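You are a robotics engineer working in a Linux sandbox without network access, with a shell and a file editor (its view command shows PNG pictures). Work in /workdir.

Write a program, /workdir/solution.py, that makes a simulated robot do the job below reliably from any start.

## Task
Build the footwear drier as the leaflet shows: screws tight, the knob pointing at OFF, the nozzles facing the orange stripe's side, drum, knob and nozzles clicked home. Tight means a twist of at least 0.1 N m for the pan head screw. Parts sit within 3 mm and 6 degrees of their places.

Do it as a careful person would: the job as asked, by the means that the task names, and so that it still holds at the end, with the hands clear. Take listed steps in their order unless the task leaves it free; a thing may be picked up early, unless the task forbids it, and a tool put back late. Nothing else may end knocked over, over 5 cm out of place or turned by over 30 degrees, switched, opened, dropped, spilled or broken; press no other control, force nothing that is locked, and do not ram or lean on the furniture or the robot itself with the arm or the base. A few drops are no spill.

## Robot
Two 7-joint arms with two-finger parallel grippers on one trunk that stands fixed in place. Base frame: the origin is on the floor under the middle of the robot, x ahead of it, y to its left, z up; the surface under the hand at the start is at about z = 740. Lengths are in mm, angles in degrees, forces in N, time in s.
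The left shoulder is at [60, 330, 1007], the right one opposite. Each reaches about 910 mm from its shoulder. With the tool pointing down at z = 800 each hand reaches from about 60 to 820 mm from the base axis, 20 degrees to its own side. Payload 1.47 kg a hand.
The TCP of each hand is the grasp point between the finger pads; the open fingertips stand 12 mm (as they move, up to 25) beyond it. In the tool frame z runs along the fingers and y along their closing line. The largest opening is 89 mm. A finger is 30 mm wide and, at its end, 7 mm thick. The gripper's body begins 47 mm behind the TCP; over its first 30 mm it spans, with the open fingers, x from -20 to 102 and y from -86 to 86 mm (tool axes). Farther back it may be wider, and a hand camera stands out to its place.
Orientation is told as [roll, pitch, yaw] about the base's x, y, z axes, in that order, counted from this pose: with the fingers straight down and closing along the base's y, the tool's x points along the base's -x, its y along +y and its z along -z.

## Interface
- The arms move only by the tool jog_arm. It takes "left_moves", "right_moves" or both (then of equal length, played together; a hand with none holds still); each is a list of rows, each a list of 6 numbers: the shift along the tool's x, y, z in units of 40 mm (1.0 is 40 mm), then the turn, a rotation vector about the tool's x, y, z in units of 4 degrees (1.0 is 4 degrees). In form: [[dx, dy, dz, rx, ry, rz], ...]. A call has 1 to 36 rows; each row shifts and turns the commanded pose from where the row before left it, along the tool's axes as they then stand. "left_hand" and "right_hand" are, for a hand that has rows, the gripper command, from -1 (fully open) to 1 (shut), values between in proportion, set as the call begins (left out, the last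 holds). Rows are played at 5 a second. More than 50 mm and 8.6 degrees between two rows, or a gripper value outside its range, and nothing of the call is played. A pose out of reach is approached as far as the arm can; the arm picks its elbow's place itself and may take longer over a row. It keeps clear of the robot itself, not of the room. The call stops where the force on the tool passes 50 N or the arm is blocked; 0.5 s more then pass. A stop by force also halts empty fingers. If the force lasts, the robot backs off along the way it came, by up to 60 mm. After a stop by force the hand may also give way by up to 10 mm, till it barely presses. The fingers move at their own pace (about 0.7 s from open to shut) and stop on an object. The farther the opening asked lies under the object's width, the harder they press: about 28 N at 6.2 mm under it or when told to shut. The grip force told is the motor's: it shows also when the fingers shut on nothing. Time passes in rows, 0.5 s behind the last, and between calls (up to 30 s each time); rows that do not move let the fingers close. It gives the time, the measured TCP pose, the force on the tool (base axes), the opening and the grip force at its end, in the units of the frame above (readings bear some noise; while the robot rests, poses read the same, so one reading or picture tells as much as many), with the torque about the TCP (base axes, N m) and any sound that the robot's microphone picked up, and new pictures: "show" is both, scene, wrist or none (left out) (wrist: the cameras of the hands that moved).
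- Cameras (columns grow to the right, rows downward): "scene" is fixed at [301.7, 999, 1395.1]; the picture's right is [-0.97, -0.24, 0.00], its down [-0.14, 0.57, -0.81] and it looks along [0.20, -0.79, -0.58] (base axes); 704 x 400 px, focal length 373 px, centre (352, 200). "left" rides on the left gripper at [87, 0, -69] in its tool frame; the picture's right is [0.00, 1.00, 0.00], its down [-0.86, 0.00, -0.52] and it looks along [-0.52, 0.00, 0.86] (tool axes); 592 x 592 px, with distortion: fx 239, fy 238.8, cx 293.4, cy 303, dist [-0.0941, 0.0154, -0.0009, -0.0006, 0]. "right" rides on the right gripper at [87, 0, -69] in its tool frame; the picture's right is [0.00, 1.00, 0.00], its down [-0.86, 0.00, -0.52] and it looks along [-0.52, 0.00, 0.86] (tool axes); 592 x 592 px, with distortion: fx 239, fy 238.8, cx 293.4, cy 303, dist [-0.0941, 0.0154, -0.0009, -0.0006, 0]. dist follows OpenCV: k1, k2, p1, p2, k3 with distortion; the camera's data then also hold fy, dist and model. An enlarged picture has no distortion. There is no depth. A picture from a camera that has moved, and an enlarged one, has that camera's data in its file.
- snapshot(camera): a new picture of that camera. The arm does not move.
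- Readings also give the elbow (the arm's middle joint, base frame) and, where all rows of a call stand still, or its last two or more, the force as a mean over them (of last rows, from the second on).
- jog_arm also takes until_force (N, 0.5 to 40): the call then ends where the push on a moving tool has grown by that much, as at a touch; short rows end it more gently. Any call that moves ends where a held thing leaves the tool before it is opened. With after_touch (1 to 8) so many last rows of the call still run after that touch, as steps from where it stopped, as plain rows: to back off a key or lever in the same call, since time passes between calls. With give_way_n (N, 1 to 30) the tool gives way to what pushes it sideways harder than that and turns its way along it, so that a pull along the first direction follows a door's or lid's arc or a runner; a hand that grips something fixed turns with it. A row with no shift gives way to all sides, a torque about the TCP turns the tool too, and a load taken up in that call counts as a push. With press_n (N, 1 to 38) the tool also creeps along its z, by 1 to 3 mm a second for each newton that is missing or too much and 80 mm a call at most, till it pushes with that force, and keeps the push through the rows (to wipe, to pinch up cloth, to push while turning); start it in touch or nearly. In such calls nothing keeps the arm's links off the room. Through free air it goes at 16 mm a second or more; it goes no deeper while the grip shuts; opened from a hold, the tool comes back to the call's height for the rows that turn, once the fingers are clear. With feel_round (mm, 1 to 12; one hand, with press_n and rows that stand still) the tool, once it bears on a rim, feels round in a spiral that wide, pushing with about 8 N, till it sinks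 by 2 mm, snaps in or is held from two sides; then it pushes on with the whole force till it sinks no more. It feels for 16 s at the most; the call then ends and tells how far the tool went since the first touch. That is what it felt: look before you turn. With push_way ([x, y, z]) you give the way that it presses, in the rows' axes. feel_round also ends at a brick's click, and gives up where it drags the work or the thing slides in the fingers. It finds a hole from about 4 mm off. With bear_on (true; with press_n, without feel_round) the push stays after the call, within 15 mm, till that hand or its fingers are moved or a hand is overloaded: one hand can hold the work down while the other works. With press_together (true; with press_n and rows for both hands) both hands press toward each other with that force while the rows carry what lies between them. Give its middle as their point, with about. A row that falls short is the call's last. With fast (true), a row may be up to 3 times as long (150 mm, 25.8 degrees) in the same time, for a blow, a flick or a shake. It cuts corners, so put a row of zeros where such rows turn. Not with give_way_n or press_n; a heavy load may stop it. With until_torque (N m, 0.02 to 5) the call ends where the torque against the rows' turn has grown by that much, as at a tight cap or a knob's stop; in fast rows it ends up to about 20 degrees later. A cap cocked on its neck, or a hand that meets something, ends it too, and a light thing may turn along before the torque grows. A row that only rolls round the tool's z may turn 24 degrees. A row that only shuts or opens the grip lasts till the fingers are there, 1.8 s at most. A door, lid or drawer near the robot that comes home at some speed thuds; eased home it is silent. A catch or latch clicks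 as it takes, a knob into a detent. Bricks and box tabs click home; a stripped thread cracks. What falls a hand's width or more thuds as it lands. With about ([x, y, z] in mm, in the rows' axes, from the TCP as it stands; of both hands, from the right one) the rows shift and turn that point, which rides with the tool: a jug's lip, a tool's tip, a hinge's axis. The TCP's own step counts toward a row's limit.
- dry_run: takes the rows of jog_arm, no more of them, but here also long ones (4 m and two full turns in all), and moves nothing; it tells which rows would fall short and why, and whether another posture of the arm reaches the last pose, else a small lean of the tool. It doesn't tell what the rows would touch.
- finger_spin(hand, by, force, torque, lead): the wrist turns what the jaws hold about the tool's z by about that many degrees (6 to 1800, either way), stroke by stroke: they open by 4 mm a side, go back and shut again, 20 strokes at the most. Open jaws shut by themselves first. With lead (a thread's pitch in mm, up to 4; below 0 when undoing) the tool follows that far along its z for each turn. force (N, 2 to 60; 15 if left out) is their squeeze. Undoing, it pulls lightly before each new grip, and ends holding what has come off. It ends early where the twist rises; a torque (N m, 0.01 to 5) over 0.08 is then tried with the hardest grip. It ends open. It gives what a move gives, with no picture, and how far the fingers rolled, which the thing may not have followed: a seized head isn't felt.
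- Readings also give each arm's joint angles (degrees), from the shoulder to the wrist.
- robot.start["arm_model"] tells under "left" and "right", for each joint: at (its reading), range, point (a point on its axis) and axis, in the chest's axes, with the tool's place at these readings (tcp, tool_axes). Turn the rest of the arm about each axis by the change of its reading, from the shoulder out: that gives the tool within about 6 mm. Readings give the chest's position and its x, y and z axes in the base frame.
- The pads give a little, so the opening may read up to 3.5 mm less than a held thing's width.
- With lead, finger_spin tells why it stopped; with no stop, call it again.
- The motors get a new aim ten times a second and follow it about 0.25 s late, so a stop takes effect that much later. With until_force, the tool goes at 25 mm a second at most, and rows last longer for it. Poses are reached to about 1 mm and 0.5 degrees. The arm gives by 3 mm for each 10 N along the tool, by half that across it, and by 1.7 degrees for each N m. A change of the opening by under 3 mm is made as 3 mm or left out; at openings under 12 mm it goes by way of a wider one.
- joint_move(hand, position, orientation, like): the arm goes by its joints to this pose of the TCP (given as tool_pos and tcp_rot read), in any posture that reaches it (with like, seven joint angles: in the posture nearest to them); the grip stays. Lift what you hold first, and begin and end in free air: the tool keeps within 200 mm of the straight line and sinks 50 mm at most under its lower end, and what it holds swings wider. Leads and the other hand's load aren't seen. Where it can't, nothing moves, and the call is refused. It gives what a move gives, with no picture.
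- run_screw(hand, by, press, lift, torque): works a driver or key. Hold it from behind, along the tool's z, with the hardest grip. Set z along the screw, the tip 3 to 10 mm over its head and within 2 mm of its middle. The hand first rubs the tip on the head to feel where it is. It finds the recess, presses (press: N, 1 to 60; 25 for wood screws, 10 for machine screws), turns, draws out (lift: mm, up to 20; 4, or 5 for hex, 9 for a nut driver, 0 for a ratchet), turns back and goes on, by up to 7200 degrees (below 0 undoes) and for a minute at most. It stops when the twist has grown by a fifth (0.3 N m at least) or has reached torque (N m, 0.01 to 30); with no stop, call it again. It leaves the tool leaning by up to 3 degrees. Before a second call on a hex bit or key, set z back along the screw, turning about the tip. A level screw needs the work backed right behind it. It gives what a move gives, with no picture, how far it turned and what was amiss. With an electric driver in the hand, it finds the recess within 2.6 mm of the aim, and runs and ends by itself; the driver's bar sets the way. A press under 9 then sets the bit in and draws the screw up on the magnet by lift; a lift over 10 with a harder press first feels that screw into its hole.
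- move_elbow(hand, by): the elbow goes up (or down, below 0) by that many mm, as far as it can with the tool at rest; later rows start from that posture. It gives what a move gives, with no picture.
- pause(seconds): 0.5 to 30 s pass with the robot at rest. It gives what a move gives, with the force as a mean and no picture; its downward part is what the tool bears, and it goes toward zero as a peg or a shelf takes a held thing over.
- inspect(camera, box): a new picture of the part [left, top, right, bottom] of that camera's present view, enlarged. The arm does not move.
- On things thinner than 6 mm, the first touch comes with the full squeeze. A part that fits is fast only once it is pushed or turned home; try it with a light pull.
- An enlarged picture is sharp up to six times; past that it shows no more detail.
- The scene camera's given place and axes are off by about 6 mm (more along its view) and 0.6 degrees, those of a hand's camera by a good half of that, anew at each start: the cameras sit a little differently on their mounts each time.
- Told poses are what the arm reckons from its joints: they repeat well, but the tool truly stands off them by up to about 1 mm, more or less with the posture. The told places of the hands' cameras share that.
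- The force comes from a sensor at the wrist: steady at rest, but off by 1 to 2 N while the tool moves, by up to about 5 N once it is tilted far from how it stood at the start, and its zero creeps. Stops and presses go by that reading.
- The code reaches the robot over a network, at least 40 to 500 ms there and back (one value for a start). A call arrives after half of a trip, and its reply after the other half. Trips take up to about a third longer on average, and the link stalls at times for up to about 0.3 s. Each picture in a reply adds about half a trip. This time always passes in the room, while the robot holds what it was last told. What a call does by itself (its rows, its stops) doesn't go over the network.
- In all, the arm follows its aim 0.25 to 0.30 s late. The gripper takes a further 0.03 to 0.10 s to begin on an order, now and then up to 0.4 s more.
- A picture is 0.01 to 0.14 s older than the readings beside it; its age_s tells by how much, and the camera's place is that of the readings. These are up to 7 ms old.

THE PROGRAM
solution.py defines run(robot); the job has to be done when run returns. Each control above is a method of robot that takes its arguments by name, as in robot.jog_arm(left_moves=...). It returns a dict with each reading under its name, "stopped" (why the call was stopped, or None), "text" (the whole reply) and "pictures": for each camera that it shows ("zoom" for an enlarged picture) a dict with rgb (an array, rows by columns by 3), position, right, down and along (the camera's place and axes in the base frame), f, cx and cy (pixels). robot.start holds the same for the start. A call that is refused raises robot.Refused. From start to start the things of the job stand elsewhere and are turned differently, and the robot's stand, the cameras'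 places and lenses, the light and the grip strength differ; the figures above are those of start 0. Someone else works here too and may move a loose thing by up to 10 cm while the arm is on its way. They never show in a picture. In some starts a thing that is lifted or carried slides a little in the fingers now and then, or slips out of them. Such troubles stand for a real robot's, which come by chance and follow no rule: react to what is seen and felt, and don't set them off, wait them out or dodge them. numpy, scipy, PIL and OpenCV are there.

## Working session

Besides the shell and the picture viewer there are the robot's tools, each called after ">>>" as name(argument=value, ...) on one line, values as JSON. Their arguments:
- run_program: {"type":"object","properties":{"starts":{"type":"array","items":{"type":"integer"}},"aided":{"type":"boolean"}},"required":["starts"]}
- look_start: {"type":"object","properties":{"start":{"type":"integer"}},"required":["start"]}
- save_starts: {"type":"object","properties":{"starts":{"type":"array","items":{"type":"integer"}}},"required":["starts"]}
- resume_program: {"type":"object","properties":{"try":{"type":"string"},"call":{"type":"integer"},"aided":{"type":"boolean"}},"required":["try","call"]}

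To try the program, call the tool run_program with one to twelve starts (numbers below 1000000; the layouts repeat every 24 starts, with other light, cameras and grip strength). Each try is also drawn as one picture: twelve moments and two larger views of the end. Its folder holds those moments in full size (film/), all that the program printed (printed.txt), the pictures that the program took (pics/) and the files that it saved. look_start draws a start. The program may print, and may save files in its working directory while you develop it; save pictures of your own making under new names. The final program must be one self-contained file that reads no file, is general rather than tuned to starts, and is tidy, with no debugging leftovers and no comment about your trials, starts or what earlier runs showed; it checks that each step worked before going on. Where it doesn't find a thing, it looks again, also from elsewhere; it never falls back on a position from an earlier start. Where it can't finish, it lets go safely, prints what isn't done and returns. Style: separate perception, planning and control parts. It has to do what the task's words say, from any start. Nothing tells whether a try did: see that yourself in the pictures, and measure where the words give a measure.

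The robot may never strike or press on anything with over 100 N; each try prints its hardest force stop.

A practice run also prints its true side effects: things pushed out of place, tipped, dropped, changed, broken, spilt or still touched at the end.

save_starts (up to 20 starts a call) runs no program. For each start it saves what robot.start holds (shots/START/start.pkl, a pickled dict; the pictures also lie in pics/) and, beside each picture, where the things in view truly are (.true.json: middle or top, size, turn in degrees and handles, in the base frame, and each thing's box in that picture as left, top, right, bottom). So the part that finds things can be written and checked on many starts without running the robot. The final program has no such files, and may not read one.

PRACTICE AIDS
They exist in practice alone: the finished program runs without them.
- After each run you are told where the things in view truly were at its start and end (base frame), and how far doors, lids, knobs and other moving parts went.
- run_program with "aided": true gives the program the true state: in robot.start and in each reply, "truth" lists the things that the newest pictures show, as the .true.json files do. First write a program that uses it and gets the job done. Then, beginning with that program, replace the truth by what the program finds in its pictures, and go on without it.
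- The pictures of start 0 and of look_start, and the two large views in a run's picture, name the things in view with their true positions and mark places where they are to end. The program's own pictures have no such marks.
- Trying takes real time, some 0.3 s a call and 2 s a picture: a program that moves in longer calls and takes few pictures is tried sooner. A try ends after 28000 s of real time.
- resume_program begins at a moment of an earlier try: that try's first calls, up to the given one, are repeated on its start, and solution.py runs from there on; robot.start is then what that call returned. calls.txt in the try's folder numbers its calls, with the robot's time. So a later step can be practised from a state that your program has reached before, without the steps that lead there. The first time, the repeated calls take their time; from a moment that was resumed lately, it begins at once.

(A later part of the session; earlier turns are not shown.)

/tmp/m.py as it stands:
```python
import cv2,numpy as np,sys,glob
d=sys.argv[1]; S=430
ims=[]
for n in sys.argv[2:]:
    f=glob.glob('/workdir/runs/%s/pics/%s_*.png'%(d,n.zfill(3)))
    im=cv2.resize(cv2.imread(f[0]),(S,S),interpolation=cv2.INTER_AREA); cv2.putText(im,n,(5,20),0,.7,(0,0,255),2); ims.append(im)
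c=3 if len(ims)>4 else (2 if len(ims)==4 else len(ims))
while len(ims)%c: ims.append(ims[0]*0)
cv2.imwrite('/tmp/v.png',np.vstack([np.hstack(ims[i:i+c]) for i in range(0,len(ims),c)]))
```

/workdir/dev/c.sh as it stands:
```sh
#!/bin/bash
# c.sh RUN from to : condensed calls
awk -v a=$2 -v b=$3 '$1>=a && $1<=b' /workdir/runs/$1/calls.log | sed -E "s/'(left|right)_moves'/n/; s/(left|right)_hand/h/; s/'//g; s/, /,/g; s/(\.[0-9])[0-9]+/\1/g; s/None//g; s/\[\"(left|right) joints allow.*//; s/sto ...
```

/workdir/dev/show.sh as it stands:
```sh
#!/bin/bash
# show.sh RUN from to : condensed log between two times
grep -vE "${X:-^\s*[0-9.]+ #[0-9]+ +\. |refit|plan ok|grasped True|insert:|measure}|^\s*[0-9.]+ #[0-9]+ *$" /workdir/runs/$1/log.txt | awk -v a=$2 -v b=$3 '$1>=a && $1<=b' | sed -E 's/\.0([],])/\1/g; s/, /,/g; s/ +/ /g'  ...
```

```bash
cd /workdir; X='refit |plan ok|grasped True' N=60 W=150 dev/show.sh 034_start14 495 720
```

```text
 505.1 #253 . r jog_ until=12 [587.7,210.2,830.3] F [0,0,-0.4] o 50.1 
 506.3 #256 held heater [0.82,0.77] d[0.3,-0.4,0.1,-0.6,-0.5,0] ERR[-0.2,-0.8,-0.6] tilt 0/0 
 506.3 #256 insert: tool z at place 793.1 entry 14.0 loose 0.0 idle -0.4
 513.0 #258 . r jog_ until=4 [586.8,209.2,793.2] F [-0.1,-0.1,0.5] o 50.1 
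 516.0 #259 . r jog_ press=6 [587.3,209.4,793] F [-2.1,-1.3,6.3] o 50.1 
 518.8 #260 . r jog_ press=1.5 [586.4,208.5,792.9] F [0.5,0.2,-0.7] o 50.1 
 524.0 #266 measure heater [0.69,0.69,0.84] d[-0.6,-0.3,-1.2,0.6,0.8,-0] ERR[-0.5,-0.7,-1.3] tilt 0/0 
 524.0 #266 STEP 6 install filter cpu 59 rss 298
 524.0 #266 GRASP filter l c1.6 w70 lean 0/0 tw -61/-7 [499,46,774]->[661,257,782] FINAL
 535.5 #269 . r move by=28.3 [320.9,-459.3,1099.4] F [-0.1,-0.1,-0.1] o 59.1 
 542.8 #273 locate filter 0.70 at [501,48,760] d[1.3,1.6,0.3,0,-0,-0.7] ERR[1.5,3,-0] tilt 0/0 
 547.5 #275 . l jog_ until=8 [501.2,48,773.6] F [-0.5,-0.4,-0.1] o 84.0 
 556.5 #279 . l jog_ until=12 [661.9,256.9,817.9] F [-0.5,-0.4,-0.3] o 69.7 
 557.7 #282 held filter [0.67,0.68] d[1.2,-0.3,-1.3,-1.1,0.1,0] ERR[0.3,1.7,2.5] tilt 0/0 
 557.7 #282 insert: tool z at place 783.5 entry 14.5 loose 0.0 idle -0.2
 562.7 #284 . l jog_ until=4 [659.4,259,798] F [0.9,-0.4,-2] o 69.7 TOUCH 
 565.8 #285 . l jog_ press=6 [660.3,258.9,796] F [0.4,-1.2,4.3] o 69.7 
 567.1 #286 . l jog_ until=20 [659,259,796.1] F [3.1,-0.8,-3.5] o 69.7 
 573.2 #290 . l jog_ until=4 [656.9,260.3,799.2] F [-0.2,-0.2,-0.2] o 69.7 TOUCH 
 576.3 #291 . l jog_ press=6 [657.3,260.3,796.3] F [-1.4,0.1,5.4] o 69.7 
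 577.6 #292 . l jog_ until=20 [655.9,260.5,796.3] F [3.1,-0.4,-3.2] o 69.7 
 581.3 #295 . l jog_ until=4 [661.1,258.1,801.7] F [-0.3,-0.2,0.4] o 69.7 TOUCH 
 584.4 #296 . l jog_ press=6 [661.3,257.6,801.5] F [0.4,0.6,4.4] o 69.7 
 586.2 #297 . l jog_ until=20 [659.6,257.9,801.6] F [-0.7,-0.5,0.7] o 69.7 
 588.9 #299 . l jog_ until=4 [658.5,257.5,801.1] F [-0.7,-0.2,0.1] o 69.7 TOUCH 
 592.0 #300 . l jog_ press=6 [658.2,257.9,796] F [-0.9,-0.3,4.5] o 69.7 
 593.3 #301 . l jog_ until=20 [656.8,257.7,796.1] F [1.8,-0.3,-4.8] o 69.7 
 596.7 #304 . l jog_ until=4 [659.2,261.3,801.2] F [-0.3,-0.3,0.3] o 69.7 TOUCH 
 599.8 #305 . l jog_ press=6 [658.1,259.2,796.8] F [-0.7,-1.1,4.2] o 69.7 
 601.1 #306 . l jog_ until=20 [656.5,259.9,796.9] F [2.6,-1.4,-3.4] o 69.7 
 604.7 #309 . l jog_ until=4 [655.3,259.9,798.1] F [1.1,-0.5,-1] o 69.7 TOUCH 
 607.8 #310 . l jog_ press=6 [655.9,260,796.1] F [-2,-0.1,6.7] o 69.7 
 609.1 #311 . l jog_ until=20 [654.8,260.5,796.2] F [3.5,-0.4,-3] o 69.7 
 612.6 #314 . l jog_ until=4 [663.3,258.2,801.5] F [-0.2,-0.5,0.1] o 69.7 TOUCH 
 615.8 #315 . l jog_ press=6 [663.8,258,801.4] F [-1.2,0.1,6.6] o 69.7 
 616.9 #316 . l jog_ until=20 [662.1,258.5,801.1] F [-0.3,-0.1,0.6] o 69.7 
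 620.0 #318 . l jog_ until=4 [657.2,259,798.3] F [1.6,1.1,-1.9] o 69.7 TOUCH 
 623.1 #319 . l jog_ press=6 [657.8,258.7,796.1] F [-0.5,0.2,5.5] o 69.7 
 624.4 #320 . l jog_ until=20 [656.3,259.2,796.2] F [2.9,-1,-3.3] o 69.7 
 628.1 #323 . l jog_ until=4 [661.4,260.3,801.7] F [-0.4,-0.1,0.3] o 69.7 TOUCH 
 631.2 #324 . l jog_ press=6 [661.8,260.2,801.4] F [-1.2,-0.1,7.2] o 69.7 
 632.3 #325 . l jog_ until=20 [660.2,260.7,801.7] F [-0.3,-0.2,-0.4] o 69.7 
 635.5 #327 . l jog_ until=4 [657.5,260.7,798.1] F [0.6,-0.6,-0.8] o 69.7 TOUCH 
 638.6 #328 . l jog_ press=6 [658.1,260.3,796.1] F [-1.1,-0.1,6] o 69.7 
 639.9 #329 . l jog_ until=20 [656.9,260.6,796] F [3,-0.4,-2.9] o 69.7 
 643.4 #332 . l jog_ until=4 [660.3,256.9,801.5] F [-0.5,-0.1,0.1] o 69.7 TOUCH 
 646.5 #333 . l jog_ press=6 [662,256.3,801.2] F [-0.3,-1.2,6.6] o 69.7 
 647.6 #334 . l jog_ until=20 [660,256.9,801.3] F [-0.3,-0.5,0.8] o 69.7 
 650.6 #336 . l jog_ until=4 [654,260.2,801] F [-0.5,-0.3,0.1] o 69.7 TOUCH 
 653.7 #337 . l jog_ press=6 [656.2,259.5,799.3] F [0,-1,6.2] o 69.7 
 654.8 #338 . l jog_ until=20 [654.8,259.7,800.3] F [1.8,-1,1.3] o 69.7 
 657.5 #340 . l jog_ until=4 [663.2,258.1,801.1] F [-0.5,-0.4,0.2] o 69.7 TOUCH 
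 660.6 #341 . l jog_ press=6 [664,258.1,801.2] F [-2,0.4,7.4] o 69.7 
 661.7 #342 . l jog_ until=20 [661.7,258.5,801.3] F [-0.3,-0.1,0.3] o 69.7 
 661.7 #342 TROUBLE the filter does not go into its seat
 664.1 #346 held filter [0.63,0.72] d[-2.4,0.6,-1,-3.1,-0.1,-0.1] ERR[-2,1.7,0.6] tilt 3/2 
 676.8 #349 . l jog_ until=12 [520.1,775.7,846.6] F [-0.3,-0.2,-0.4] o 69.7 
 677.9 #350 . l jog_ until=6 [519.6,775.8,836.1] F [-0.6,-0.4,-0.4] o 69.7 
 681.0 #351 . l jog_ until=6 [520.8,776.5,780.9] F [-0.2,-0.3,1.3] o 69.7 
 682.4 #352 . l jog_ until=3 [520.3,776.4,780.9] F [-0.6,-0.3,0.3] o 69.7 TOUCH 
```

```bash
cd /workdir; X='^\s*[0-9.]+ #[0-9]+ +\. |refit |plan ok|grasped True' N=60 W=150 dev/show.sh 034_start14 720 1180; sed -n 1,132p dev/src/25_kinds.py | grep -n -i -A6 "filter" | head -30
```

```text
 729.9 #378 held filter [0.74,0.76] d[1.2,-0.2,-1.3,1.1,-0.1,0] ERR[0.5,1.7,2.7] tilt 1/0 
 729.9 #378 insert: tool z at place 791.4 entry 14.5 loose 0.0 idle -0.5
 835.3 #441 TROUBLE the filter does not go into its seat
 837.7 #445 held filter [0.71,0.81] d[-1.6,0.3,-0.8,2,-0,0.1] ERR[-1.2,1.9,0.5] tilt 2/2 
 859.5 #454 CHECK case
 873.3 #465 measure drum [0.66,0.66,0.81,0.81] d[-0.3,-0.2,-0.5,-0.5,-0.3,-0] ERR[-0.5,1.6,0.1] tilt 0/0 
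 873.3 #465 measure heater [0.71,0.71,0.75] d[-0.1,0,-0,0.1,-1.7,0] ERR[-0.1,1.7,0.1] tilt 1/0 
 873.3 #465 measure heater [0.66,0.66,0.81] d[0.1,-0.4,0.5,-0.2,0.7,0] ERR[0.9,2.1,0.6] tilt 0/0 
 873.3 #465 EXAMINE filter [520,776,760]
 886.7 #471 locate filter 0.74 at [520,776,760] d[-0.3,-0.2,0.2,-0,-0,-0.2] ERR[-1.4,1,0.7] tilt 0/0 
 886.7 #471 GRASP filter l c4.2 w70 lean 0/0 tw 0/-7 [518,775,781]->[653,260,789] FINAL
 890.3 #475 locate filter 0.74 at [520,776,761] d[-0.1,-0.3,0.3,-0,-0,0.3] ERR[-1.4,0.7,1] tilt 0/0 
 911.9 #486 held filter [0.7,0.75] d[1.1,-0.2,-1.2,1,-0.1,0.1] ERR[0.3,1.1,2.6] tilt 1/0 
 911.9 #486 insert: tool z at place 790.7 entry 14.5 loose 0.0 idle -0.2
1016.6 #548 TROUBLE the filter does not go into its seat
1018.9 #552 held filter [0.68,0.76] d[-1.5,0.3,-1.1,1.4,-0,0] ERR[-0.5,1.4,0.7] tilt 1/1 
1041.5 #561 SURVEY ((0,0),180)
1104.7 #599 REVIEW; missing [] [4s]
1104.7 #599 CHECK case
1117.0 #606 measure drum [0.66,0.67,0.82,0.82] d[0,-0.1,-0.2,0.5,0.6,-0] ERR[-0.1,0,-1.3] tilt 0/0 
1117.0 #606 measure heater [0.7,0.7,0.83] d[0.2,0.5,-1,0,-1.2,-0] ERR[-0.3,0.5,-2.1] tilt 1/0 
1117.0 #606 measure heater [0.67,0.67,0.84] d[-0.2,-0.1,0.2,0.1,0.5,0] ERR[-0.7,-0.1,-0.9] tilt 0/0 
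1117.0 #606 GRASP filter l c5.7 w70 lean 0/0 tw 0/-7 [519,775,781]->[650,257,788] FINAL
1135.6 #611 locate filter 0.76 at [521,776,760] d[0.5,0.1,0.2,-0,-0,0] ERR[-1.5,0.2,0.7] tilt 0/0 
1157.1 #622 held filter [0.68,0.62] d[-0.4,0.1,0.5,-0.2,-0.1,-0.1] ERR[-1.9,1.4,0.7] tilt 0/0 
1157.1 #622 insert: tool z at place 789.5 entry 14.5 loose 0.0 idle -0.4
1177.2 #633 measure filter [0.63,0.64,0.8] d[1.5,0.1,1.5,-1,0.2,-0] ERR[-0.1,1.8,1.2] tilt 0/0 
1177.2 #633 STEP 7 install timer cpu 76 rss 303
1177.2 #633 GRASP timer l c1.2 w40 lean 0/0 tw -72/-9 [452,140,780]->[547,286,788] FINAL
70:FILTER = Kind("filter", Shape([block(70, 8, 0, 41, bevel=1)], spacing=1.5), "green pale grey", spins_of(2), (-Z, Y),
71-              pinches=across(70, 29, line=X) + across(8, 31, cost=0.3) + [((0, y, 29), X, 70, 0.5) for y in (-2, 2)],
72-              marks=(box((-33, 0, 33), (0,), (3, 20, 39)), "green"))
73-TIMER = Kind("timer", Shape([block(40, 40, 0, 33.5, bevel=0.8), peg(3, 33.5, 63)], spacing=1.5), "blue", spins_of(4),
74-             (-Z, X), pinches=across(40, 23))
75-POD = Kind("pod", Shape([peg(15, 0, 24, bevel=2)], spacing=1.5), "purple", ROUND, (-Z, X), [Z],
76-           across(30, 17) + across(30, 7, cost=0.5))
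--
100:             FILTER, TIMER, DRUM, POD, MOTOR, KNOB, *[SCREW] * 2]
101-
102-
103-class Thing(Body):
104-    """A thing of the job. One that is built in, or held, rides on its base."""
105-
106-    def __init__(self, kind):
```

```bash
cd /workdir; X='refit |plan ok' N=44 W=150 dev/show.sh 034_start14 1275 1450; sed -n 77,99p dev/src/25_kinds.py
```

```text
1289.4 #694 . l jog_ until=12 [531.2,672.6,837.2] F [-0.1,-0.4,-0.1] o 27.7 
1290.5 #697 locate screw 0.80 at [540,662,745] d[1.9,-1.7,0.1,-1.1,-0,0] ERR[0.7,0.4,0.5] tilt 79/79 
1295.9 #699 . l jog_ until=8 [533.5,671.4,768.2] F [-0.1,-0.4,-0.2] o 27.7 
1299.3 #701 TROUBLE the fingers shut to 4 mm on the screw
1299.3 #701 CHECK case
1311.7 #706 STRAY pan head screw is [550,666,744] tilt 79 yaw -19.0 believed [541,664,745] loose
1311.7 #708 measure plate [0.72,0.72,0.78] d[-0,-0.3,0.5,0.2,0.2,-0.1] ERR[-0.3,1.6,0.9] tilt 0/0 yaw+0 
1311.7 #708 GRASP screw l c16.2 w16 lean 1/1 tw 63/-52 [538,675,768]->[553,720,768] 
1325.6 #710 . l jog_ until=12 [537.9,673.8,837.6] F [-0.3,-0.3,-0.2] o 23.5 
1326.5 #711 . l jog_ until=12 [538,675.3,837.9] F [0,-0.2,-0.4] o 23.5 
1327.7 #714 locate screw 0.76 at [548,664,745] d[8.9,1.5,-0,34.6,-2,-0.2] ERR[-0.3,-0.1,0.5] tilt 79/79 
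1327.7 #714 grasped False o 23.5 
1327.7 #714 GRASP screw l c16.1 w20 lean 1/1 tw 62/-24 [548,676,768]->[552,726,768] 
1334.9 #717 . l jog_ until=12 [547.6,676,838.3] F [0,-0.2,-0.5] o 27.7 
1336.1 #720 locate screw 0.80 at [548,665,745] d[-0.1,0.2,0,-0.8,-0,0] ERR[-0.4,0.1,0.5] tilt 79/79 
1341.5 #722 . l jog_ until=8 [547.4,675.8,768.6] F [-0.2,-0.3,-0.1] o 27.7 
1344.9 #724 TROUBLE the fingers shut to 0 mm on the screw
1344.9 #724 CHECK case
1356.6 #730 STRAY pan head screw is [564,665,744] tilt 79 yaw -81.0 believed [550,666,745] loose
1356.6 #732 measure plate [0.72,0.72,0.78] d[0,-0.3,0.5,0.2,0.1,-0.1] ERR[-0.3,2,1] tilt 0/0 yaw+0 
1356.6 #732 GRASP screw l c16.2 w20 lean 3/3 tw -91/-18 [541,676,767]->[607,706,767] 
1370.8 #734 . l jog_ until=12 [540.3,675.4,836.9] F [-0.1,-0.4,-0.2] o 27.7 
1371.9 #737 locate screw 0.76 at [561,667,745] d[13.5,1.1,-0.1,31.3,-1.6,-0.1] ERR[-0.9,2.2,0.5] tilt 79/79 
1371.9 #737 grasped False o 27.7 
1371.9 #737 GRASP screw l c16.0 w20 lean 1/1 tw 31/-9 [567,677,768]->[555,729,768] 
1383.9 #740 . l jog_ until=12 [566.8,677,838] F [0,-0.5,-0.4] o 27.7 
1385.1 #743 locate screw 0.82 at [560,665,745] d[-0.2,-2,0.1,-1.7,-0,0] ERR[-1.1,0.2,0.5] tilt 79/79 
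1390.5 #745 . l jog_ until=8 [566.3,674.9,767.8] F [0.1,-0.1,-0.4] o 27.7 
1392.1 #746 . l jog_ [567.8,675.8,773.1] F [-0.1,-0.4,0.9] o 0.0 stopped in row 1 (left hand): the held thing left the tool; the commanded pose is now
1393.6 #747 TROUBLE the fingers shut to 0 mm on the screw
1393.6 #747 SURVEY ((0,0),180)
1401.2 #751 STRAY pan head screw is [573,660,744] tilt 79 yaw -165.0 believed [563,665,745] loose
1440.7 #772 . r move by=30.6 [399.6,-60,1059.4] F [-0.9,-0.1,0.5] o 88.8 
KNOB = Kind("knob", knob_shape(), "dark grey", downs=(-Z, X, -X), odd_downs=(Z, Y, -Y),
            pinches=[((0, 0, 8), bearing(angle), 31.8, 0) for angle in range(0, 180, 15)],
            marks=(box((0,), (3, 5, 7, 9, 11), (17,)), "pale grey"))
SCREW_DOWN = unit((1, 0, -0.19))                # a screw lies on the rims of its head and of its tip
SCREW = Kind("screw", screw_shape(), "grey dark pale shade", ROUND, [SCREW_DOWN], (-Z, Z), across(11, 18) + [
    ((-0.8, 0, 11), turn(SCREW_DOWN, skew)[:3, 1], width, 3.0)
    for skew, width in ((30, 16), (60, 20), (90, 20), (120, 20), (150, 16))])
PIPES = LONG_PIPE, SHORT_PIPE = pipe_kind("long pipe", 160, "dark"), pipe_kind("short pipe", 100, "pale grey")
NOZZLE = Kind("nozzle", nozzle_shape(), "orange wood", downs=(-Z, bearing(-4.6), bearing(184.6)),
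              odd_downs=((0, 0.05, 1), Y, (0, -0.73, -0.68), (0, -0.98, 0.19)),
              pinches=across(33, 16, 26, line=X) + [((0, -10, 21.5), Y, 53, 0.5), ((0, 0, 7), Y, 33, 1.5),
                                                    ((0, -24, 32.7), X, 26.5, 1.5), ((0, 0, 23), Z, 46, 2.0)])
DRIVER = Kind("screwdriver", driver_shape(), "yellow dark", ROUND, [X], [-Z], across(32, 180))
JIG = Kind("jig", jig_shape(), "wood orange", decks=[11.5, 19.7], also="pale red yellow",
           holes=[((*at, 19.7), (8.2,)) for at in JIG_HOLES])
RACK = Kind("rack", Shape([block(250, 60, 0, 10)] + [peg(9, 10, 32, (x, 0), 2) for x in (-96, -32, 32, 96)]),
            "wood orange", spins_of(2), decks=[10])
EASEL = Kind("leaflet", easel_shape(), "pale grey", also="dark table blue purple red green yellow wood orange", marks=(np.vstack([
    box((-10, -30), np.linspace(-200, 200, 9), (0,)), box((0, 10, 20), (-240, -224, 224, 240), (0,))]), "table shade"))
EASEL.rests = np.array([turn(Z, yaw) @ EASEL.rests[0] for yaw in range(-40, 41, 8)])      # it faces the robot

LEANING = (*PIPES, DRIVER)                      # these have play in their seats
INVENTORY = [EASEL, CASE, PLATE, RACK, JIG, DRIVER, *[LONG_PIPE] * 2, *[SHORT_PIPE] * 2, *[NOZZLE] * 4, *[HEATER] * 2,
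```

```bash
cd /workdir; grep -hE "GRASP screw|grasped|shut to|screw slipped" runs/03[124]_start*/log.txt | awk '/GRASP screw/{g=$0; next} g&&/grasped|shut to/{print substr(g,index(g,"GRASP")+12,45) " => " substr($0,index($0,$3),40); g=""; next} /slipped/{print "     SLIPPED"}' | grep -v "grasped False" | sed -E 's/\[.*=>/=>/; s/ c[0-9.]+//; s/tw [-0-9/]+//' | awk '{k=$0; sub(/o [0-9.]+/,"",k); c[k]++} END{for(k in c) print c[k], k}' | sort -k3,3 -k5,5 | head -70
```

```text
7      SLIPPED
1 river l w32 lean 13/44  => grasped True  
1 river l w32 lean 32/56  => grasped True  
1 river l w32 lean 33/56  => grasped True  
68 river l w32 lean 0/0  => grasped True  
1 l w11 lean 0/0  => grasped True  [3s]
2 l w11 lean 0/0  => TROUBLE the fingers shut t mm on the 
2 r w11 lean 0/0  => grasped True  
37 l w11 lean 0/0  => grasped True  
1 l w11 lean 11/0  => grasped True  
2 l w11 lean 11/11  => grasped True  
1 l w11 lean 11/33  => grasped True  
1 l w11 lean 20/11  => grasped True  
2 l w11 lean 22/22  => grasped True  
1 l w11 lean 22/56  => grasped True  
2 l w11 lean 3/0  => grasped True  
1 l w11 lean 34/34  => grasped True  
1 l w11 lean 4/0  => grasped True  
1 l w11 lean 52/22  => grasped True  
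1 l w11 lean 56/22  => TROUBLE the fingers shut t mm on the 
1 r w11 lean 56/22  => grasped True  
52 l w11 lean 56/22  => grasped True  
1 l w16 lean 1/1  => grasped True  
1 l w16 lean 13/1  => TROUBLE the fingers shut t mm on the 
2 l w20 lean 0/0  => grasped True  
5 l w20 lean 1/1  => TROUBLE the fingers shut t mm on the 
1 l w20 lean 15/3  => grasped True  
1 l w20 lean 22/7  => TROUBLE the fingers shut t mm on the 
1 l w20 lean 33/4  => grasped True  
```

```bash
cd /workdir; X='^\s*[0-9.]+ #[0-9]+ +\. |refit |plan ok|grasped True|insert:' N=70 W=150 dev/show.sh 034_start15 625 1130
```

```text
 642.5 #349 locate screw 0.76 at [455,557,765] d[0.2,1.9,1.5,-3,0.1,-0] ERR[0.4,0.4,0.9] tilt 3/0 
 659.4 #358 held screw [0.69,0.62] d[0,0.2,-0.2,0.5,1.5,-0] ERR[0.1,0.8,1.2] tilt 1/3 
 670.9 #366 STRAY pan head screw is [614,87,744] tilt 79 yaw -123.0 believed [548,141,799] seated
 670.9 #367 measure screw [0.41,0.5,0.45,0.48] d[-4,1.2,0.3,0,-0,-0] ERR[-69.6,55.2,55.1] tilt 0/79 
 680.3 #371 measure screw [0.46,0.47,0.45,0.39] d[0.9,-1.5,-0.4,-0,0,0] ERR[-48.6,-241.3,54.7] tilt 0/79 
 689.6 #375 measure screw [0.49,0.49,0.45,0.54] d[-0,0.8,1,-0,0,-0] ERR[-68.7,54.5,55.7] tilt 0/79 
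 689.6 #375 TROUBLE the screw is not in its seat
 689.6 #375 CHECK case
 695.7 #381 measure plate [0.49,0.49,0.71,0.71] d[0.3,-0.7,2.7,-0.2,-1.9,-0.3] ERR[-0.7,0.3,0.1] tilt 1/2 yaw+0 
 704.9 #385 measure plate [0.48,0.48,0.73] d[2,-1.2,4.1,0,-1.8,-0.4] ERR[0.5,0.5,0.2] tilt 1/2 yaw+0 
 712.6 #389 measure plate [0.43,0.43,0.64,0.65] d[-0.4,-0.5,4.1,-0.2,-1.7,-0.2] ERR[-0,0.5,0.7] tilt 1/2 yaw+0 
 712.6 #389 EXAMINE plate [564,236,800]
 725.6 #398 locate plate 0.58 at [564,236,804] d[-0,-0.5,4,-0.1,-1.7,-0.1] ERR[0.1,0.5,0.8] tilt 1/2 yaw+0 [20s]
 725.6 #398 GRASP plate l c1.7 w38 lean 1/0 tw 91/88 [521,244,828]->[521,245,824] FINAL
 756.3 #403 locate plate 0.70 at [564,235,804] d[-0.3,-1.1,-0.7,0.3,-0.1,-0] ERR[-0.3,-0.6,0.2] tilt 1/2 yaw+0 
 768.0 #411 held plate [0.72,0.72] d[0.1,0,-0,0.1,-0.3,0.2] ERR[0.2,-0.9,0.2] tilt 0/0 yaw+0 
 831.9 #446 measure plate [0.32,0.42,0.72,0.72] d[0.9,-4.4,4.3,-2.3,-0.1,0.3] ERR[-0,-0.4,1.3] tilt 2/3 yaw+0 
 840.5 #450 measure plate [0.47,0.47,0.7,0.7] d[-0.6,1.3,3.1,-2.4,-0.2,-0.1] ERR[-0.3,0.9,0.9] tilt 2/3 yaw+0 
 849.1 #454 measure plate [0.43,0.44,0.6,0.6] d[0.1,-0.4,4.1,-2.6,-0.2,-0] ERR[-0,0.5,1.6] tilt 2/3 yaw+0 
 849.1 #454 TROUBLE the plate is not in its seat
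 849.1 #454 CHECK case
 858.1 #460 measure plate [0.47,0.48,0.68,0.7] d[-0.3,-0.1,2.4,-2.2,-0.1,-0.1] ERR[-0.7,0.6,0.4] tilt 2/3 yaw+0 
 867.2 #464 measure plate [0.42,0.48,0.74] d[2.7,-0.3,3.8,-2.5,0.1,-0.1] ERR[1.2,0.3,1.1] tilt 2/3 yaw+0 
 875.0 #468 measure plate [0.44,0.46,0.62,0.62] d[-0.9,-0.1,4.1,-2.5,0.1,-0] ERR[0.7,0.4,1.7] tilt 2/3 yaw+0 [3s]
 875.0 #468 EXAMINE plate [566,233,800]
 887.7 #476 locate plate 0.59 at [566,233,804] d[-0.4,0.1,4.2,-2.6,0.2,0.1] ERR[0.8,0.6,1.9] tilt 2/3 yaw+0 [19s]
 887.7 #476 GRASP plate l c2.6 w38 lean 2/0 tw -92/-92 [524,253,827]->[525,253,825] FINAL
 911.7 #480 locate plate 0.71 at [566,233,804] d[0,0.5,-0.6,0.1,-0.2,-0] ERR[0.8,1.1,1.3] tilt 2/3 yaw+0 
 923.4 #488 held plate [0.74,0.74] d[-0.1,-0.1,0,-0.2,-0.1,0] ERR[-0.2,0.5,0.5] tilt 0/0 yaw+0 
 955.5 #505 measure plate [0.41,0.41,0.77] d[-0.2,-0.1,4.3,-2.5,0.1,-0.6] ERR[0,0.4,0.3] tilt 2/3 yaw+0 
 963.8 #510 measure plate [0.48,0.49,0.71,0.72] d[-1.8,-0.5,2.6,-2.2,-0.1,-0] ERR[-1.3,0.1,-0.5] tilt 2/3 yaw+0 
 972.5 #514 measure plate [0.45,0.45,0.63,0.64] d[0.9,-0.2,4.1,-2.5,0.2,-0.3] ERR[-0.1,0.2,0.7] tilt 2/3 yaw+0 
 972.5 #514 TROUBLE the plate is not in its seat
 972.5 #514 CHECK case
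 982.4 #520 measure plate [0.46,0.47,0.69,0.71] d[-0.3,-0.5,2.8,-2.2,-0,-0.4] ERR[-1.2,0.2,-0.4] tilt 2/3 yaw+0 
 991.5 #524 measure plate [0.48,0.49,0.76] d[1.5,-0.6,4.1,-2.5,0.1,-0.7] ERR[0.4,0.2,0.4] tilt 2/3 yaw+0 
 999.2 #528 measure plate [0.45,0.45,0.65,0.65] d[-0.5,-0.4,4.3,-2.5,0.1,-0.2] ERR[0,0.1,0.8] tilt 2/3 yaw+0 
 999.2 #528 EXAMINE plate [566,233,800]
1011.3 #536 locate plate 0.62 at [566,232,804] d[-0.2,-0.5,3.9,-2.4,0.1,-0.2] ERR[-0.2,0,0.5] tilt 2/3 yaw+0 [11s]
1011.3 #536 GRASP plate l c3.9 w37 lean 2/0 tw 41/41 [600,153,836]->[602,154,830] FINAL
1030.4 #540 locate plate 0.67 at [565,232,803] d[-0.7,-0.3,-0.6,-0,-0.1,0] ERR[-0.9,-0.3,-0.1] tilt 2/3 yaw+0 
1042.0 #548 held plate [0.69,0.69] d[-0.1,0.1,0.5,-0.1,-0.2,-0.1] ERR[-0.2,-0.4,1.1] tilt 0/0 yaw+0 
1060.8 #559 measure plate [0.45,0.45,0.48,0.73] d[0.5,-0.3,4.2,0.1,-1.9,-0] ERR[-0.3,-0.3,1.5] tilt 1/2 yaw+0 
1067.7 #563 measure plate [0.51,0.51,0.69,0.7] d[0.9,-0.7,3,0.1,-1.8,0.1] ERR[0.4,-0.7,0.8] tilt 1/2 yaw+0 
1076.5 #567 measure plate [0.47,0.47,0.64,0.64] d[-0.2,0.6,3.9,-0.3,-2,-0] ERR[0.1,-0.2,1.5] tilt 2/2 yaw+0 
1076.5 #567 TROUBLE the plate is not in its seat
1076.5 #567 SURVEY ((0,0),180)
```

```bash
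cd /workdir; X='refit |plan ok|grasped True' N=22 W=170 dev/show.sh 034_start15 590 672;  dev/c.sh 034_start15 358 366
```

```text
 593.5 #323 locate plate 0.69 at [719,553,748] d[-0.4,-1.1,0.3,0,0,0] ERR[-0.5,-0.5,0.6] tilt 0/0 yaw+0 
 598.1 #325 . l jog_ until=8 [727.4,595.6,775.1] F [-0.3,-0.2,0] o 52.1 
 606.3 #329 . l jog_ until=12 [522.7,250.6,855.5] F [-0.3,-0.4,-2.4] o 38.1 
 607.3 #332 held plate [0.71,0.71] d[0.1,0,0.1,-0,0,0.1] ERR[-0.3,-0.6,1] tilt 0/0 yaw+0 
 607.3 #332 insert: tool z at place 826.8 entry 7.0 loose 0.0 idle -2.5
 612.5 #334 . l jog_ until=4 [523,250.3,830.8] F [0.2,-0.6,-2.2] o 38.1 TOUCH 
 615.5 #335 . l jog_ press=6 [523.3,249.9,827.5] F [0.4,-0.4,1.8] o 38.1 
 618.1 #336 . l jog_ press=1.5 [523.4,249.8,828] F [0.1,-0.3,-0.5] o 38.1 
 622.8 #342 measure plate [0.64,0.64,0.73] d[1.3,-1.2,0.3,0.1,0,-0.1] ERR[-0.1,-1.6,0.3] tilt 0/0 yaw+0 
 622.8 #342 STEP 10 install screw cpu 69 rss 299
 622.8 #342 GRASP screw l c4.8 w11 lean 11/11 tw -111/-3 [452,539,789]->[563,132,832] FINAL
 640.6 #345 . l jog_ until=12 [452.3,540.5,859.8] F [0,-0.5,-0.1] o 19.6 
 641.4 #346 . l jog_ until=12 [452.3,540.3,859.9] F [-0.2,-0.4,-0.1] o 19.6 
 642.5 #349 locate screw 0.76 at [455,557,765] d[0.2,1.9,1.5,-3,0.1,-0] ERR[0.4,0.4,0.9] tilt 3/0 
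 647.6 #351 . l jog_ until=8 [452.1,542.6,791.7] F [-0.1,0,-0.1] o 19.6 
 658.3 #355 . l jog_ until=12 [563.1,132.6,857.8] F [0.3,0,0] o 10.5 
 659.4 #358 held screw [0.69,0.62] d[0,0.2,-0.2,0.5,1.5,-0] ERR[0.1,0.8,1.2] tilt 1/3 
 659.4 #358 insert: tool z at place 821.5 entry 16.0 loose 6.0 idle -0.1
 662.8 #360 . l jog_ until=3 [562.6,134,840.4] F [0.3,-0.3,-0.3] o 10.5 
 666.2 #361 . l jog_ until=2 [563,134,833.4] F [0.3,0,-0.3] o 10.5 
 670.9 #366 STRAY pan head screw is [614,87,744] tilt 79 yaw -123.0 believed [548,141,799] seated
 670.9 #367 measure screw [0.41,0.5,0.45,0.48] d[-4,1.2,0.3,0,-0,-0] ERR[-69.6,55.2,55.1] tilt 0/79 
359 660.8 l {n: 1} [562.6,134.1,852.8] [0.4,-9.8,154.0] [0.4,0.0,0.0] 10.5  
360 662.8 l {n: 7,until_force: 3} [562.6,134.0,840.4] [0.4,-9.9,153.9] [0.3,-0.3,-0.3] 10.5  
361 666.2 l {n: 14,until_force: 2} [563.0,134.0,833.4] [0.4,-9.9,153.9] [0.3,0.0,-0.3] 10.5  
362 667.6 l {n: 3,h: 0.5} [563.0,134.0,833.4] [0.4,-9.9,154.0] [0.1,0.1,-0.1] 20.3  
363 668.6 l {n: 2} [563.0,134.3,842.6] [0.3,-9.8,153.9] [0.0,0.1,-0.1] 20.3  
364 669.8 l {n: 3} [562.7,134.1,902.6] [0.4,-9.9,153.9] [0.5,-0.1,-0.3] 20.3  
365 670.9 pause l {seconds: 0.5} [562.9,134.2,903.5] [0.4,-9.9,153.9] [0.4,0.0,0.0] 20.3  []
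```

```bash
cd /workdir; X='^\s*[0-9.]+ #[0-9]+ +\. |refit |plan ok|grasped True|insert:|measure (plate|drum|heater|filter|timer)' N=64 W=140 dev/show.sh 034_start15 1130 2400
```

```text
1141.7 #605 REVIEW; missing [] [3s]
1141.7 #605 CHECK case
1175.2 #620 EXAMINE plate [562,235,800]
1192.6 #628 locate plate 0.60 at [562,235,804] d[-0.2,-0.2,3.8,-0.2,-1.7,-0.1] ERR[0.4,-0.2,1.8] tilt 1/2 yaw+0 [21s]
1192.6 #628 GRASP plate l c3.8 w37 lean 1/0 tw 28/25 [528,313,836]->[529,314,831] FINAL
1223.8 #634 locate plate 0.71 at [562,235,803] d[-0.5,-0.5,-0.8,0.1,-0.2,0] ERR[-0,-0.6,1] tilt 1/2 yaw+0 
1235.7 #642 held plate [0.71,0.71] d[0.4,0.1,-0.3,-0.7,-1.1,0.4] ERR[-0.4,-0.5,0.8] tilt 1/2 yaw+0 
1251.1 #652 STEP 11 install screw cpu 200 rss 317
1251.1 #652 GRASP screw l c12.4 w11 lean 0/0 tw -73/-81 [595,378,768]->[651,551,768] 
1259.6 #657 locate screw 0.78 at [593,385,745] d[0.5,1.3,0,0.6,-0,-0] ERR[-0,0.7,0.5] tilt 79/79 
1271.0 #665 held screw [0.75,0.77] d[-0.2,0,0.1,0.3,0.2,-0] ERR[-0.7,0.9,1] tilt 79/79 
1281.3 #671 GRASP screw l c7.5 w11 lean 56/22 tw -132/-28 [639,571,768]->[596,314,829] FINAL
1291.8 #676 locate screw 0.72 at [649,555,745] d[0.6,-0.6,-0,0.5,-0,-0] ERR[-0.2,1.2,0.5] tilt 79/79 
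1312.4 #687 held screw [0.69,0.71] d[-0.1,0.2,0.2,-0.1,-0.6,0] ERR[0.2,-0.4,1.7] tilt 0/1 
1324.5 #696 measure screw [0.66,0.66,0.71,0.74] d[-0.1,0.3,0.1,0.2,0.6,-0] ERR[-1.2,0.2,0.7] tilt 0/0 
1324.5 #696 STEP 12 tighten screw cpu 204 rss 317
1324.5 #696 GRASP screwdriver l c0.0 w32 lean 0/0 tw -6/-4 [506,585,932]->[544,139,995] FINAL
1347.2 #710 held screwdriver [0.72,0.8] d[-0.8,0.5,-4.9,0.1,0.2,0] 
1347.2 #710 measure screw [0.7,0.69,0.65,0.32] d[0.5,0.4,-0.6,-0,-0,-0] ERR[-69.7,52.3,54.1] tilt 0/79 
1347.2 #710 TROUBLE the screw and the screwdriver's tip are not both seen
1350.1 #714 held screwdriver [0.81,0.81] d[-0,-0,0,-0,-0,0] 
1357.5 #719 held screwdriver [0.83,0.83] d[-0.1,-0.1,0,0,0.1,0] 
1386.0 #731 measure screwdriver [0.63,0.61,0.7,0.74] d[-0.6,0.9,-3.4,-0.1,-1.3,-0] 
1386.0 #731 CHECK case
1392.8 #738 measure screw [0.65,0.65,0.62,0.37] d[0.3,0.1,0.1,-0,0,0] ERR[-70.3,51.6,54.3] tilt 0/79 
1401.0 #742 measure screw [0.68,0.67,0.64,0.36] d[0.8,0.6,0.3,-0,-0,-0] ERR[-69.5,52.2,54.6] tilt 0/79 
1409.1 #746 measure screw [0.6,0.6,0.59,0.48] d[-0.1,-0.5,0.3,-0,0,-0] ERR[-69.6,51.6,54.8] tilt 0/79 
1409.1 #746 EXAMINE screw [544,139,801]
1416.7 #750 locate screw 0.04 at [544,139,801] d[0,0,0,-0,-0,0] ERR[-69.6,51.6,54.8] tilt 0/79 
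1424.5 #754 locate screw 0.11 at [544,139,801] d[0,0,0,-0,-0,0] ERR[-69.6,51.6,54.8] tilt 0/79 
1424.5 #754 measure screw [0.68,0.68,0.71,0.91] d[-1.2,0.1,-0.9,-0.2,0.1,0] ERR[-1.6,-0.1,-0.1] tilt 0/0 
1424.5 #754 CHECK jig
1441.3 #761 measure screwdriver [0.65,0.65,0.79] d[-1.7,1.3,0.3,-0.8,-0.8,-0] 
1441.3 #761 EXAMINE screw [544,139,801]
1450.1 #766 locate screw 0.00 at [544,139,801] d[0,0,0,-0,-0,0] ERR[-69.6,51.6,54.8] tilt 0/79 
1457.7 #770 locate screw 0.12 at [544,139,801] d[0,0,0,-0,-0,0] ERR[-69.6,51.6,54.8] tilt 0/79 
1457.7 #770 COMB [544,139,801]
1465.7 #788 EXAMINE screw [576,226,803]
1479.1 #792 locate screw 0.35 at [576,226,803] d[0,0,0,0,-0,0] ERR[-7.1,-98.9,4.6] tilt 79/0 
1487.0 #796 locate screw 0.31 at [576,226,803] d[0,0,0,0,-0,0] ERR[-7.1,-98.9,4.6] tilt 79/0 
1487.0 #796 SURVEY ((0,0),180)
1552.9 #837 discover; missing ['screw'] 
1552.9 #837 EXAMINE screw [616,85,744]
1563.8 #842 locate screw 0.79 at [616,85,745] d[-0.5,-0.2,1.3,-3.6,-0,0] ERR[-0.5,-0.9,0.5] tilt 79/79 
1563.8 #842 GRASP screw l c14.9 w20 lean 1/1 tw -56/38 [614,85,766]->[653,555,766] 
1581.1 #848 locate screw 0.83 at [616,87,745] d[0.4,1.6,0,-0.7,-0,0] ERR[-0.2,0.7,0.5] tilt 79/79 
1591.2 #854 TROUBLE the fingers shut to 0 mm on the screw
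1591.2 #854 CHECK case
1598.7 #862 measure screw [0.68,0.68,0.71,0.88] d[-0.5,-0.2,-0.2,-0.2,0.1,0] ERR[-1.4,-0,-0.3] tilt 0/0 
1598.7 #862 CHECK jig
1615.3 #869 measure screwdriver [0.67,0.67,0.59,0.83] d[-2,1.2,-0.5,-1.5,-0.1,0] 
1615.3 #869 GRASP screw l c15.5 w16 lean 1/1 tw -28/69 [621,79,768]->[653,566,768] 
1629.7 #876 locate screw 0.79 at [611,84,745] d[-5.1,-4,-0,-35.5,-2.1,0.2] ERR[-0.2,-0.4,0.5] tilt 79/79 
1629.7 #876 grasped False o 23.4 
1629.7 #876 GRASP screw l c15.7 w20 lean 1/1 tw -20/37 [618,75,767]->[659,565,767] 
1636.3 #882 locate screw 0.84 at [611,85,745] d[-0.3,0.7,0,3,-0,-0] ERR[-0.5,0.4,0.5] tilt 79/79 
1648.0 #888 TROUBLE the fingers shut to 4 mm on the screw
1648.0 #888 SURVEY ((0,0),180)
1662.0 #896 STRAY pan head screw is [608,76,744] tilt 79 yaw -40.0 believed [609,84,744] loose
1713.7 #927 REVIEW; missing [] [3s]
1713.7 #927 CHECK case
1726.8 #935 measure screw [0.7,0.7,0.75,0.84] d[0.2,-0.1,-0.3,0.2,0.1,0] ERR[-0.9,-0.8,-0.3] tilt 0/0 
1726.8 #935 CHECK jig
1744.9 #942 measure screwdriver [0.67,0.67,0.74] d[-1.7,1.2,0.6,-0.7,-0.8,0] 
```

```bash
cd /workdir; cat dev/m.py | head -30; python3 dev/m.py 034_start15 357 358 366 367; sed -n 1,12p runs/034_start15/calls.txt; grep -E "^ *36[0-9]" runs/034_start15/calls.txt | cut -c1-200
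```

```text
"""montage of a run's pictures by call number: m.py 028_start2 354 355 (the picture at or before that call)"""
import cv2,numpy as np,sys,glob,os
d='/workdir/runs/'+sys.argv[1]; S=int(os.environ.get('S',400))
calls=[int(l.split()[0]) for l in open(d+'/calls.txt') if l.split()[-1] in('snapshot','inspect')]
pics=sorted((f for f in glob.glob(d+'/pics/*.png') if int(os.path.basename(f).split('_')[0])),key=lambda f:int(os.path.basename(f).split('_')[0]))
pics=pics[-len(calls):] if len(pics)>=len(calls) else pics
ims=[]
for n in sys.argv[2:]:
    i=max(k for k,c in enumerate(calls) if c<=int(n))
    im=cv2.resize(cv2.imread(pics[i]),(S,S),interpolation=cv2.INTER_AREA); cv2.putText(im,str(calls[i]),(5,20),0,.7,(0,0,255),2); ims.append(im)
c=3 if len(ims)>4 else (2 if len(ims)==4 else len(ims))
while len(ims)%c: ims.append(ims[0]*0)
cv2.imwrite('/tmp/v.png',np.vstack([np.hstack(ims[i:i+c]) for i in range(0,len(ims),c)]))
1 4.5 s jog_arm
2 8.7 s jog_arm
3 9.5 s jog_arm
4 14.5 s jog_arm
5 19.3 s jog_arm
6 20.5 s move_elbow
7 21.6 s pause
8 21.6 s snapshot
9 25.1 s jog_arm
10 26.1 s pause
11 26.2 s snapshot
12 29.8 s jog_arm
360 662.8 s jog_arm
361 666.2 s jog_arm
362 667.6 s jog_arm
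363 668.6 s jog_arm
364 669.8 s jog_arm
365 670.9 s pause
366 670.9 s snapshot
367 671.1 s inspect
368 679.2 s jog_arm
369 680.3 s pause
```

View /tmp/v.png

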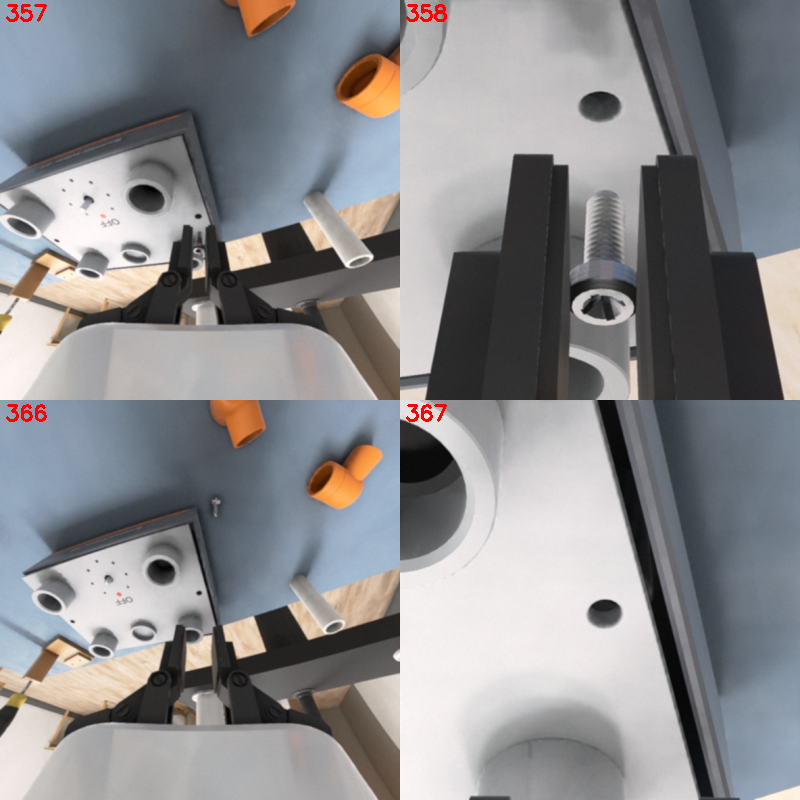

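```bash
cd /workdir; X='plan ok|grasped True' N=36 W=130 dev/show.sh 034_start15 760 832;  X='plan ok|grasped True' N=14 W=130 dev/show.sh 034_start15 920 956; X='plan ok|grasped True' N=10 W=130 dev/show.sh 034_start15 1230 1252
```

```text
 761.6 #405 . l jog_ until=8 [519.8,242.8,827.5] F [0.2,-0.2,-0.4] o 52.1 
 767.0 #409 . l jog_ until=12 [521.1,244.6,852.4] F [-0.3,-0.2,-2.7] o 38.1 
 768.0 #411 held plate [0.72,0.72] d[0.1,0,-0,0.1,-0.3,0.2] ERR[0.2,-0.9,0.2] tilt 0/0 yaw+0 
 768.0 #411 refit case True 0.0 d[0,0,-0.9,0,0,0] ERR[1.1,3,0.5] tilt 0/0 yaw+0 
 768.0 #411 insert: tool z at place 823.3 entry 7.0 loose 0.0 idle -2.7
 770.9 #413 . l jog_ until=4 [521.1,244.9,841.9] F [-0.2,-0.3,-2] o 38.1 TOUCH 
 773.9 #414 . l jog_ press=6 [520,244.9,835.5] F [-0.7,0,1.1] o 38.1 
 774.9 #415 . l jog_ until=20 [519.7,245.1,838.8] F [-0.4,-0.1,-2.8] o 38.1 
 778.3 #417 . l jog_ until=4 [522.4,242.5,830.4] F [-0.1,-0.4,-2.5] o 38.1 TOUCH 
 781.3 #418 . l jog_ press=6 [521.3,242.8,829] F [-0.6,-0.5,3.5] o 38.1 
 782.5 #419 . l jog_ until=20 [520.4,243.1,831.9] F [-0.2,-0.3,-2.5] o 38.1 
 785.5 #421 . l jog_ until=4 [520.3,246,827.7] F [0.3,-0.4,-2.5] o 38.1 TOUCH 
 788.5 #422 . l jog_ press=6 [520.7,245.8,827.3] F [-1.2,-1.4,5.1] o 38.1 
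 792.1 #423 . l jog_ press=14 [520.7,245.9,827.2] F [-2.2,0.3,12.1] o 38.1 
 794.7 #424 . l jog_ press=1.5 [519.9,246.3,827.9] F [-0.4,-0.5,0.3] o 38.1 
 796.0 #425 . l jog_ until=20 [520.5,246.3,834.6] F [-0.3,-0.2,-3] o 38.1 
 798.5 #427 . l jog_ until=4 [522.9,244.9,830.4] F [-0.5,-0.5,-2] o 38.1 TOUCH 
 801.5 #428 . l jog_ press=6 [522.6,244.1,829.3] F [-1.1,-1.4,4.7] o 38.1 
 802.6 #429 . l jog_ until=20 [522.2,244.8,832] F [0,-0.4,-2.4] o 38.1 
 805.1 #431 . l jog_ until=4 [519.7,244,829.8] F [1.6,-0.7,-3.3] o 38.1 TOUCH 
 808.1 #432 . l jog_ press=6 [520,243.8,826.7] F [-1,-0.2,6.1] o 38.1 
 811.8 #433 . l jog_ press=14 [520,243.7,826.6] F [-3.4,-0.6,13.9] o 38.1 
 814.4 #434 . l jog_ press=1.5 [518.9,244.4,829.1] F [-0.2,-0.9,0.1] o 38.1 
 815.6 #435 . l jog_ until=20 [519.4,243.7,834.5] F [-0.3,-0.2,-2.9] o 38.1 
 818.0 #437 . l jog_ until=4 [522,241.4,829.8] F [-0.2,-0.2,-2.3] o 38.1 TOUCH 
 821.0 #438 . l jog_ press=6 [522,240.9,824.3] F [-2.1,-0.3,5.3] o 38.1 
 824.6 #439 . l jog_ press=14 [521.7,240.9,824] F [-2.5,-1,10.6] o 38.1 
 827.2 #440 . l jog_ press=1.5 [519.5,240.9,827.2] F [-0.7,-1.1,-0.4] o 38.1 
 831.9 #446 refit case True 0.42 d[1.2,-4.4,0.8,-0,0,0.4] ERR[2.3,-1.4,1.3] tilt 0/0 yaw+0 
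 831.9 #446 measure plate [0.32,0.42,0.72,0.72] d[0.9,-4.4,4.3,-2.3,-0.1,0.3] ERR[-0,-0.4,1.3] tilt 2/3 yaw+0 
 922.4 #486 . l jog_ until=12 [524.9,253,854] F [-0.2,0,-3] o 38.1 
 923.4 #488 held plate [0.74,0.74] d[-0.1,-0.1,0,-0.2,-0.1,0] ERR[-0.2,0.5,0.5] tilt 0/0 yaw+0 
 923.4 #488 refit case True 0.0 d[0,-0,-0.7,0,-0,-0] ERR[3.2,-0.5,0.5] tilt 0/0 yaw+0 
 923.4 #488 insert: tool z at place 824.2 entry 7.0 loose 0.0 idle -3.0
 928.2 #490 . l jog_ until=4 [525.5,252.7,830.1] F [-1,0.2,-2] o 38.1 TOUCH 
 931.2 #491 . l jog_ press=6 [524.8,253.1,825.7] F [-1,0.4,1.6] o 38.1 
 934.8 #492 . l jog_ press=14 [525.9,253.1,824.8] F [-3.2,0.7,12.3] o 38.1 
 937.4 #493 . l jog_ press=1.5 [523.5,253.6,828.4] F [1.1,-0.1,0.8] o 38.1 
 938.6 #494 . l jog_ until=20 [522.2,254,834.2] F [0,-0.4,-3.3] o 38.1 
 941.4 #496 . l jog_ until=4 [527.2,253.4,828.9] F [-0.7,-0.9,-2.7] o 38.1 TOUCH 
 944.4 #497 . l jog_ press=6 [527.7,253.4,825.4] F [-1.7,-0.9,3.5] o 38.1 
 948.0 #498 . l jog_ press=14 [527,253.8,824.6] F [-1.8,0.6,11.9] o 38.1 
 950.6 #499 . l jog_ press=1.5 [524.7,253.5,824.8] F [-0.6,0,-0.8] o 38.1 
 955.5 #505 refit case True 0.41 d[0.3,0.2,0.9,0,-0,-0.4] ERR[3.5,-0.3,1.4] tilt 0/0 yaw+0 
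1234.6 #640 . l jog_ until=12 [528.9,313.6,859.4] F [-0.3,-0.7,-2.9] o 36.4 
1235.7 #642 held plate [0.71,0.71] d[0.4,0.1,-0.3,-0.7,-1.1,0.4] ERR[-0.4,-0.5,0.8] tilt 1/2 yaw+0 
1235.7 #642 refit case True 0.52 d[-0.7,-2.6,-0.8,0,0,-0.1] ERR[-0.1,-0.6,0.7] tilt 0/0 yaw+0 
1235.7 #642 insert: tool z at place 829.3 entry 7.0 loose 0.0 idle -3.3
1240.7 #644 . l jog_ until=4 [528.1,311.4,829.8] F [-0.5,-0.3,-1.4] o 36.4 
1243.7 #645 . l jog_ press=6 [528.7,311.6,829.8] F [-0.2,-0.6,2.6] o 36.4 
1246.3 #646 . l jog_ press=1.5 [527.7,311,829.6] F [-0.1,-0.2,-0.6] o 36.4 
1251.1 #652 refit case True 0.68 d[-0.2,-0.2,0.3,0,-0,0.3] ERR[-0.2,-0.8,0.9] tilt 0/0 yaw+0 
1251.1 #652 measure plate [0.68,0.68,0.74] d[-0.1,-0.3,0.3,0.1,-0,0.3] ERR[-0.2,0.1,0.5] tilt 0/0 yaw+0 
1251.1 #652 STEP 11 install screw cpu 200 rss 317
```

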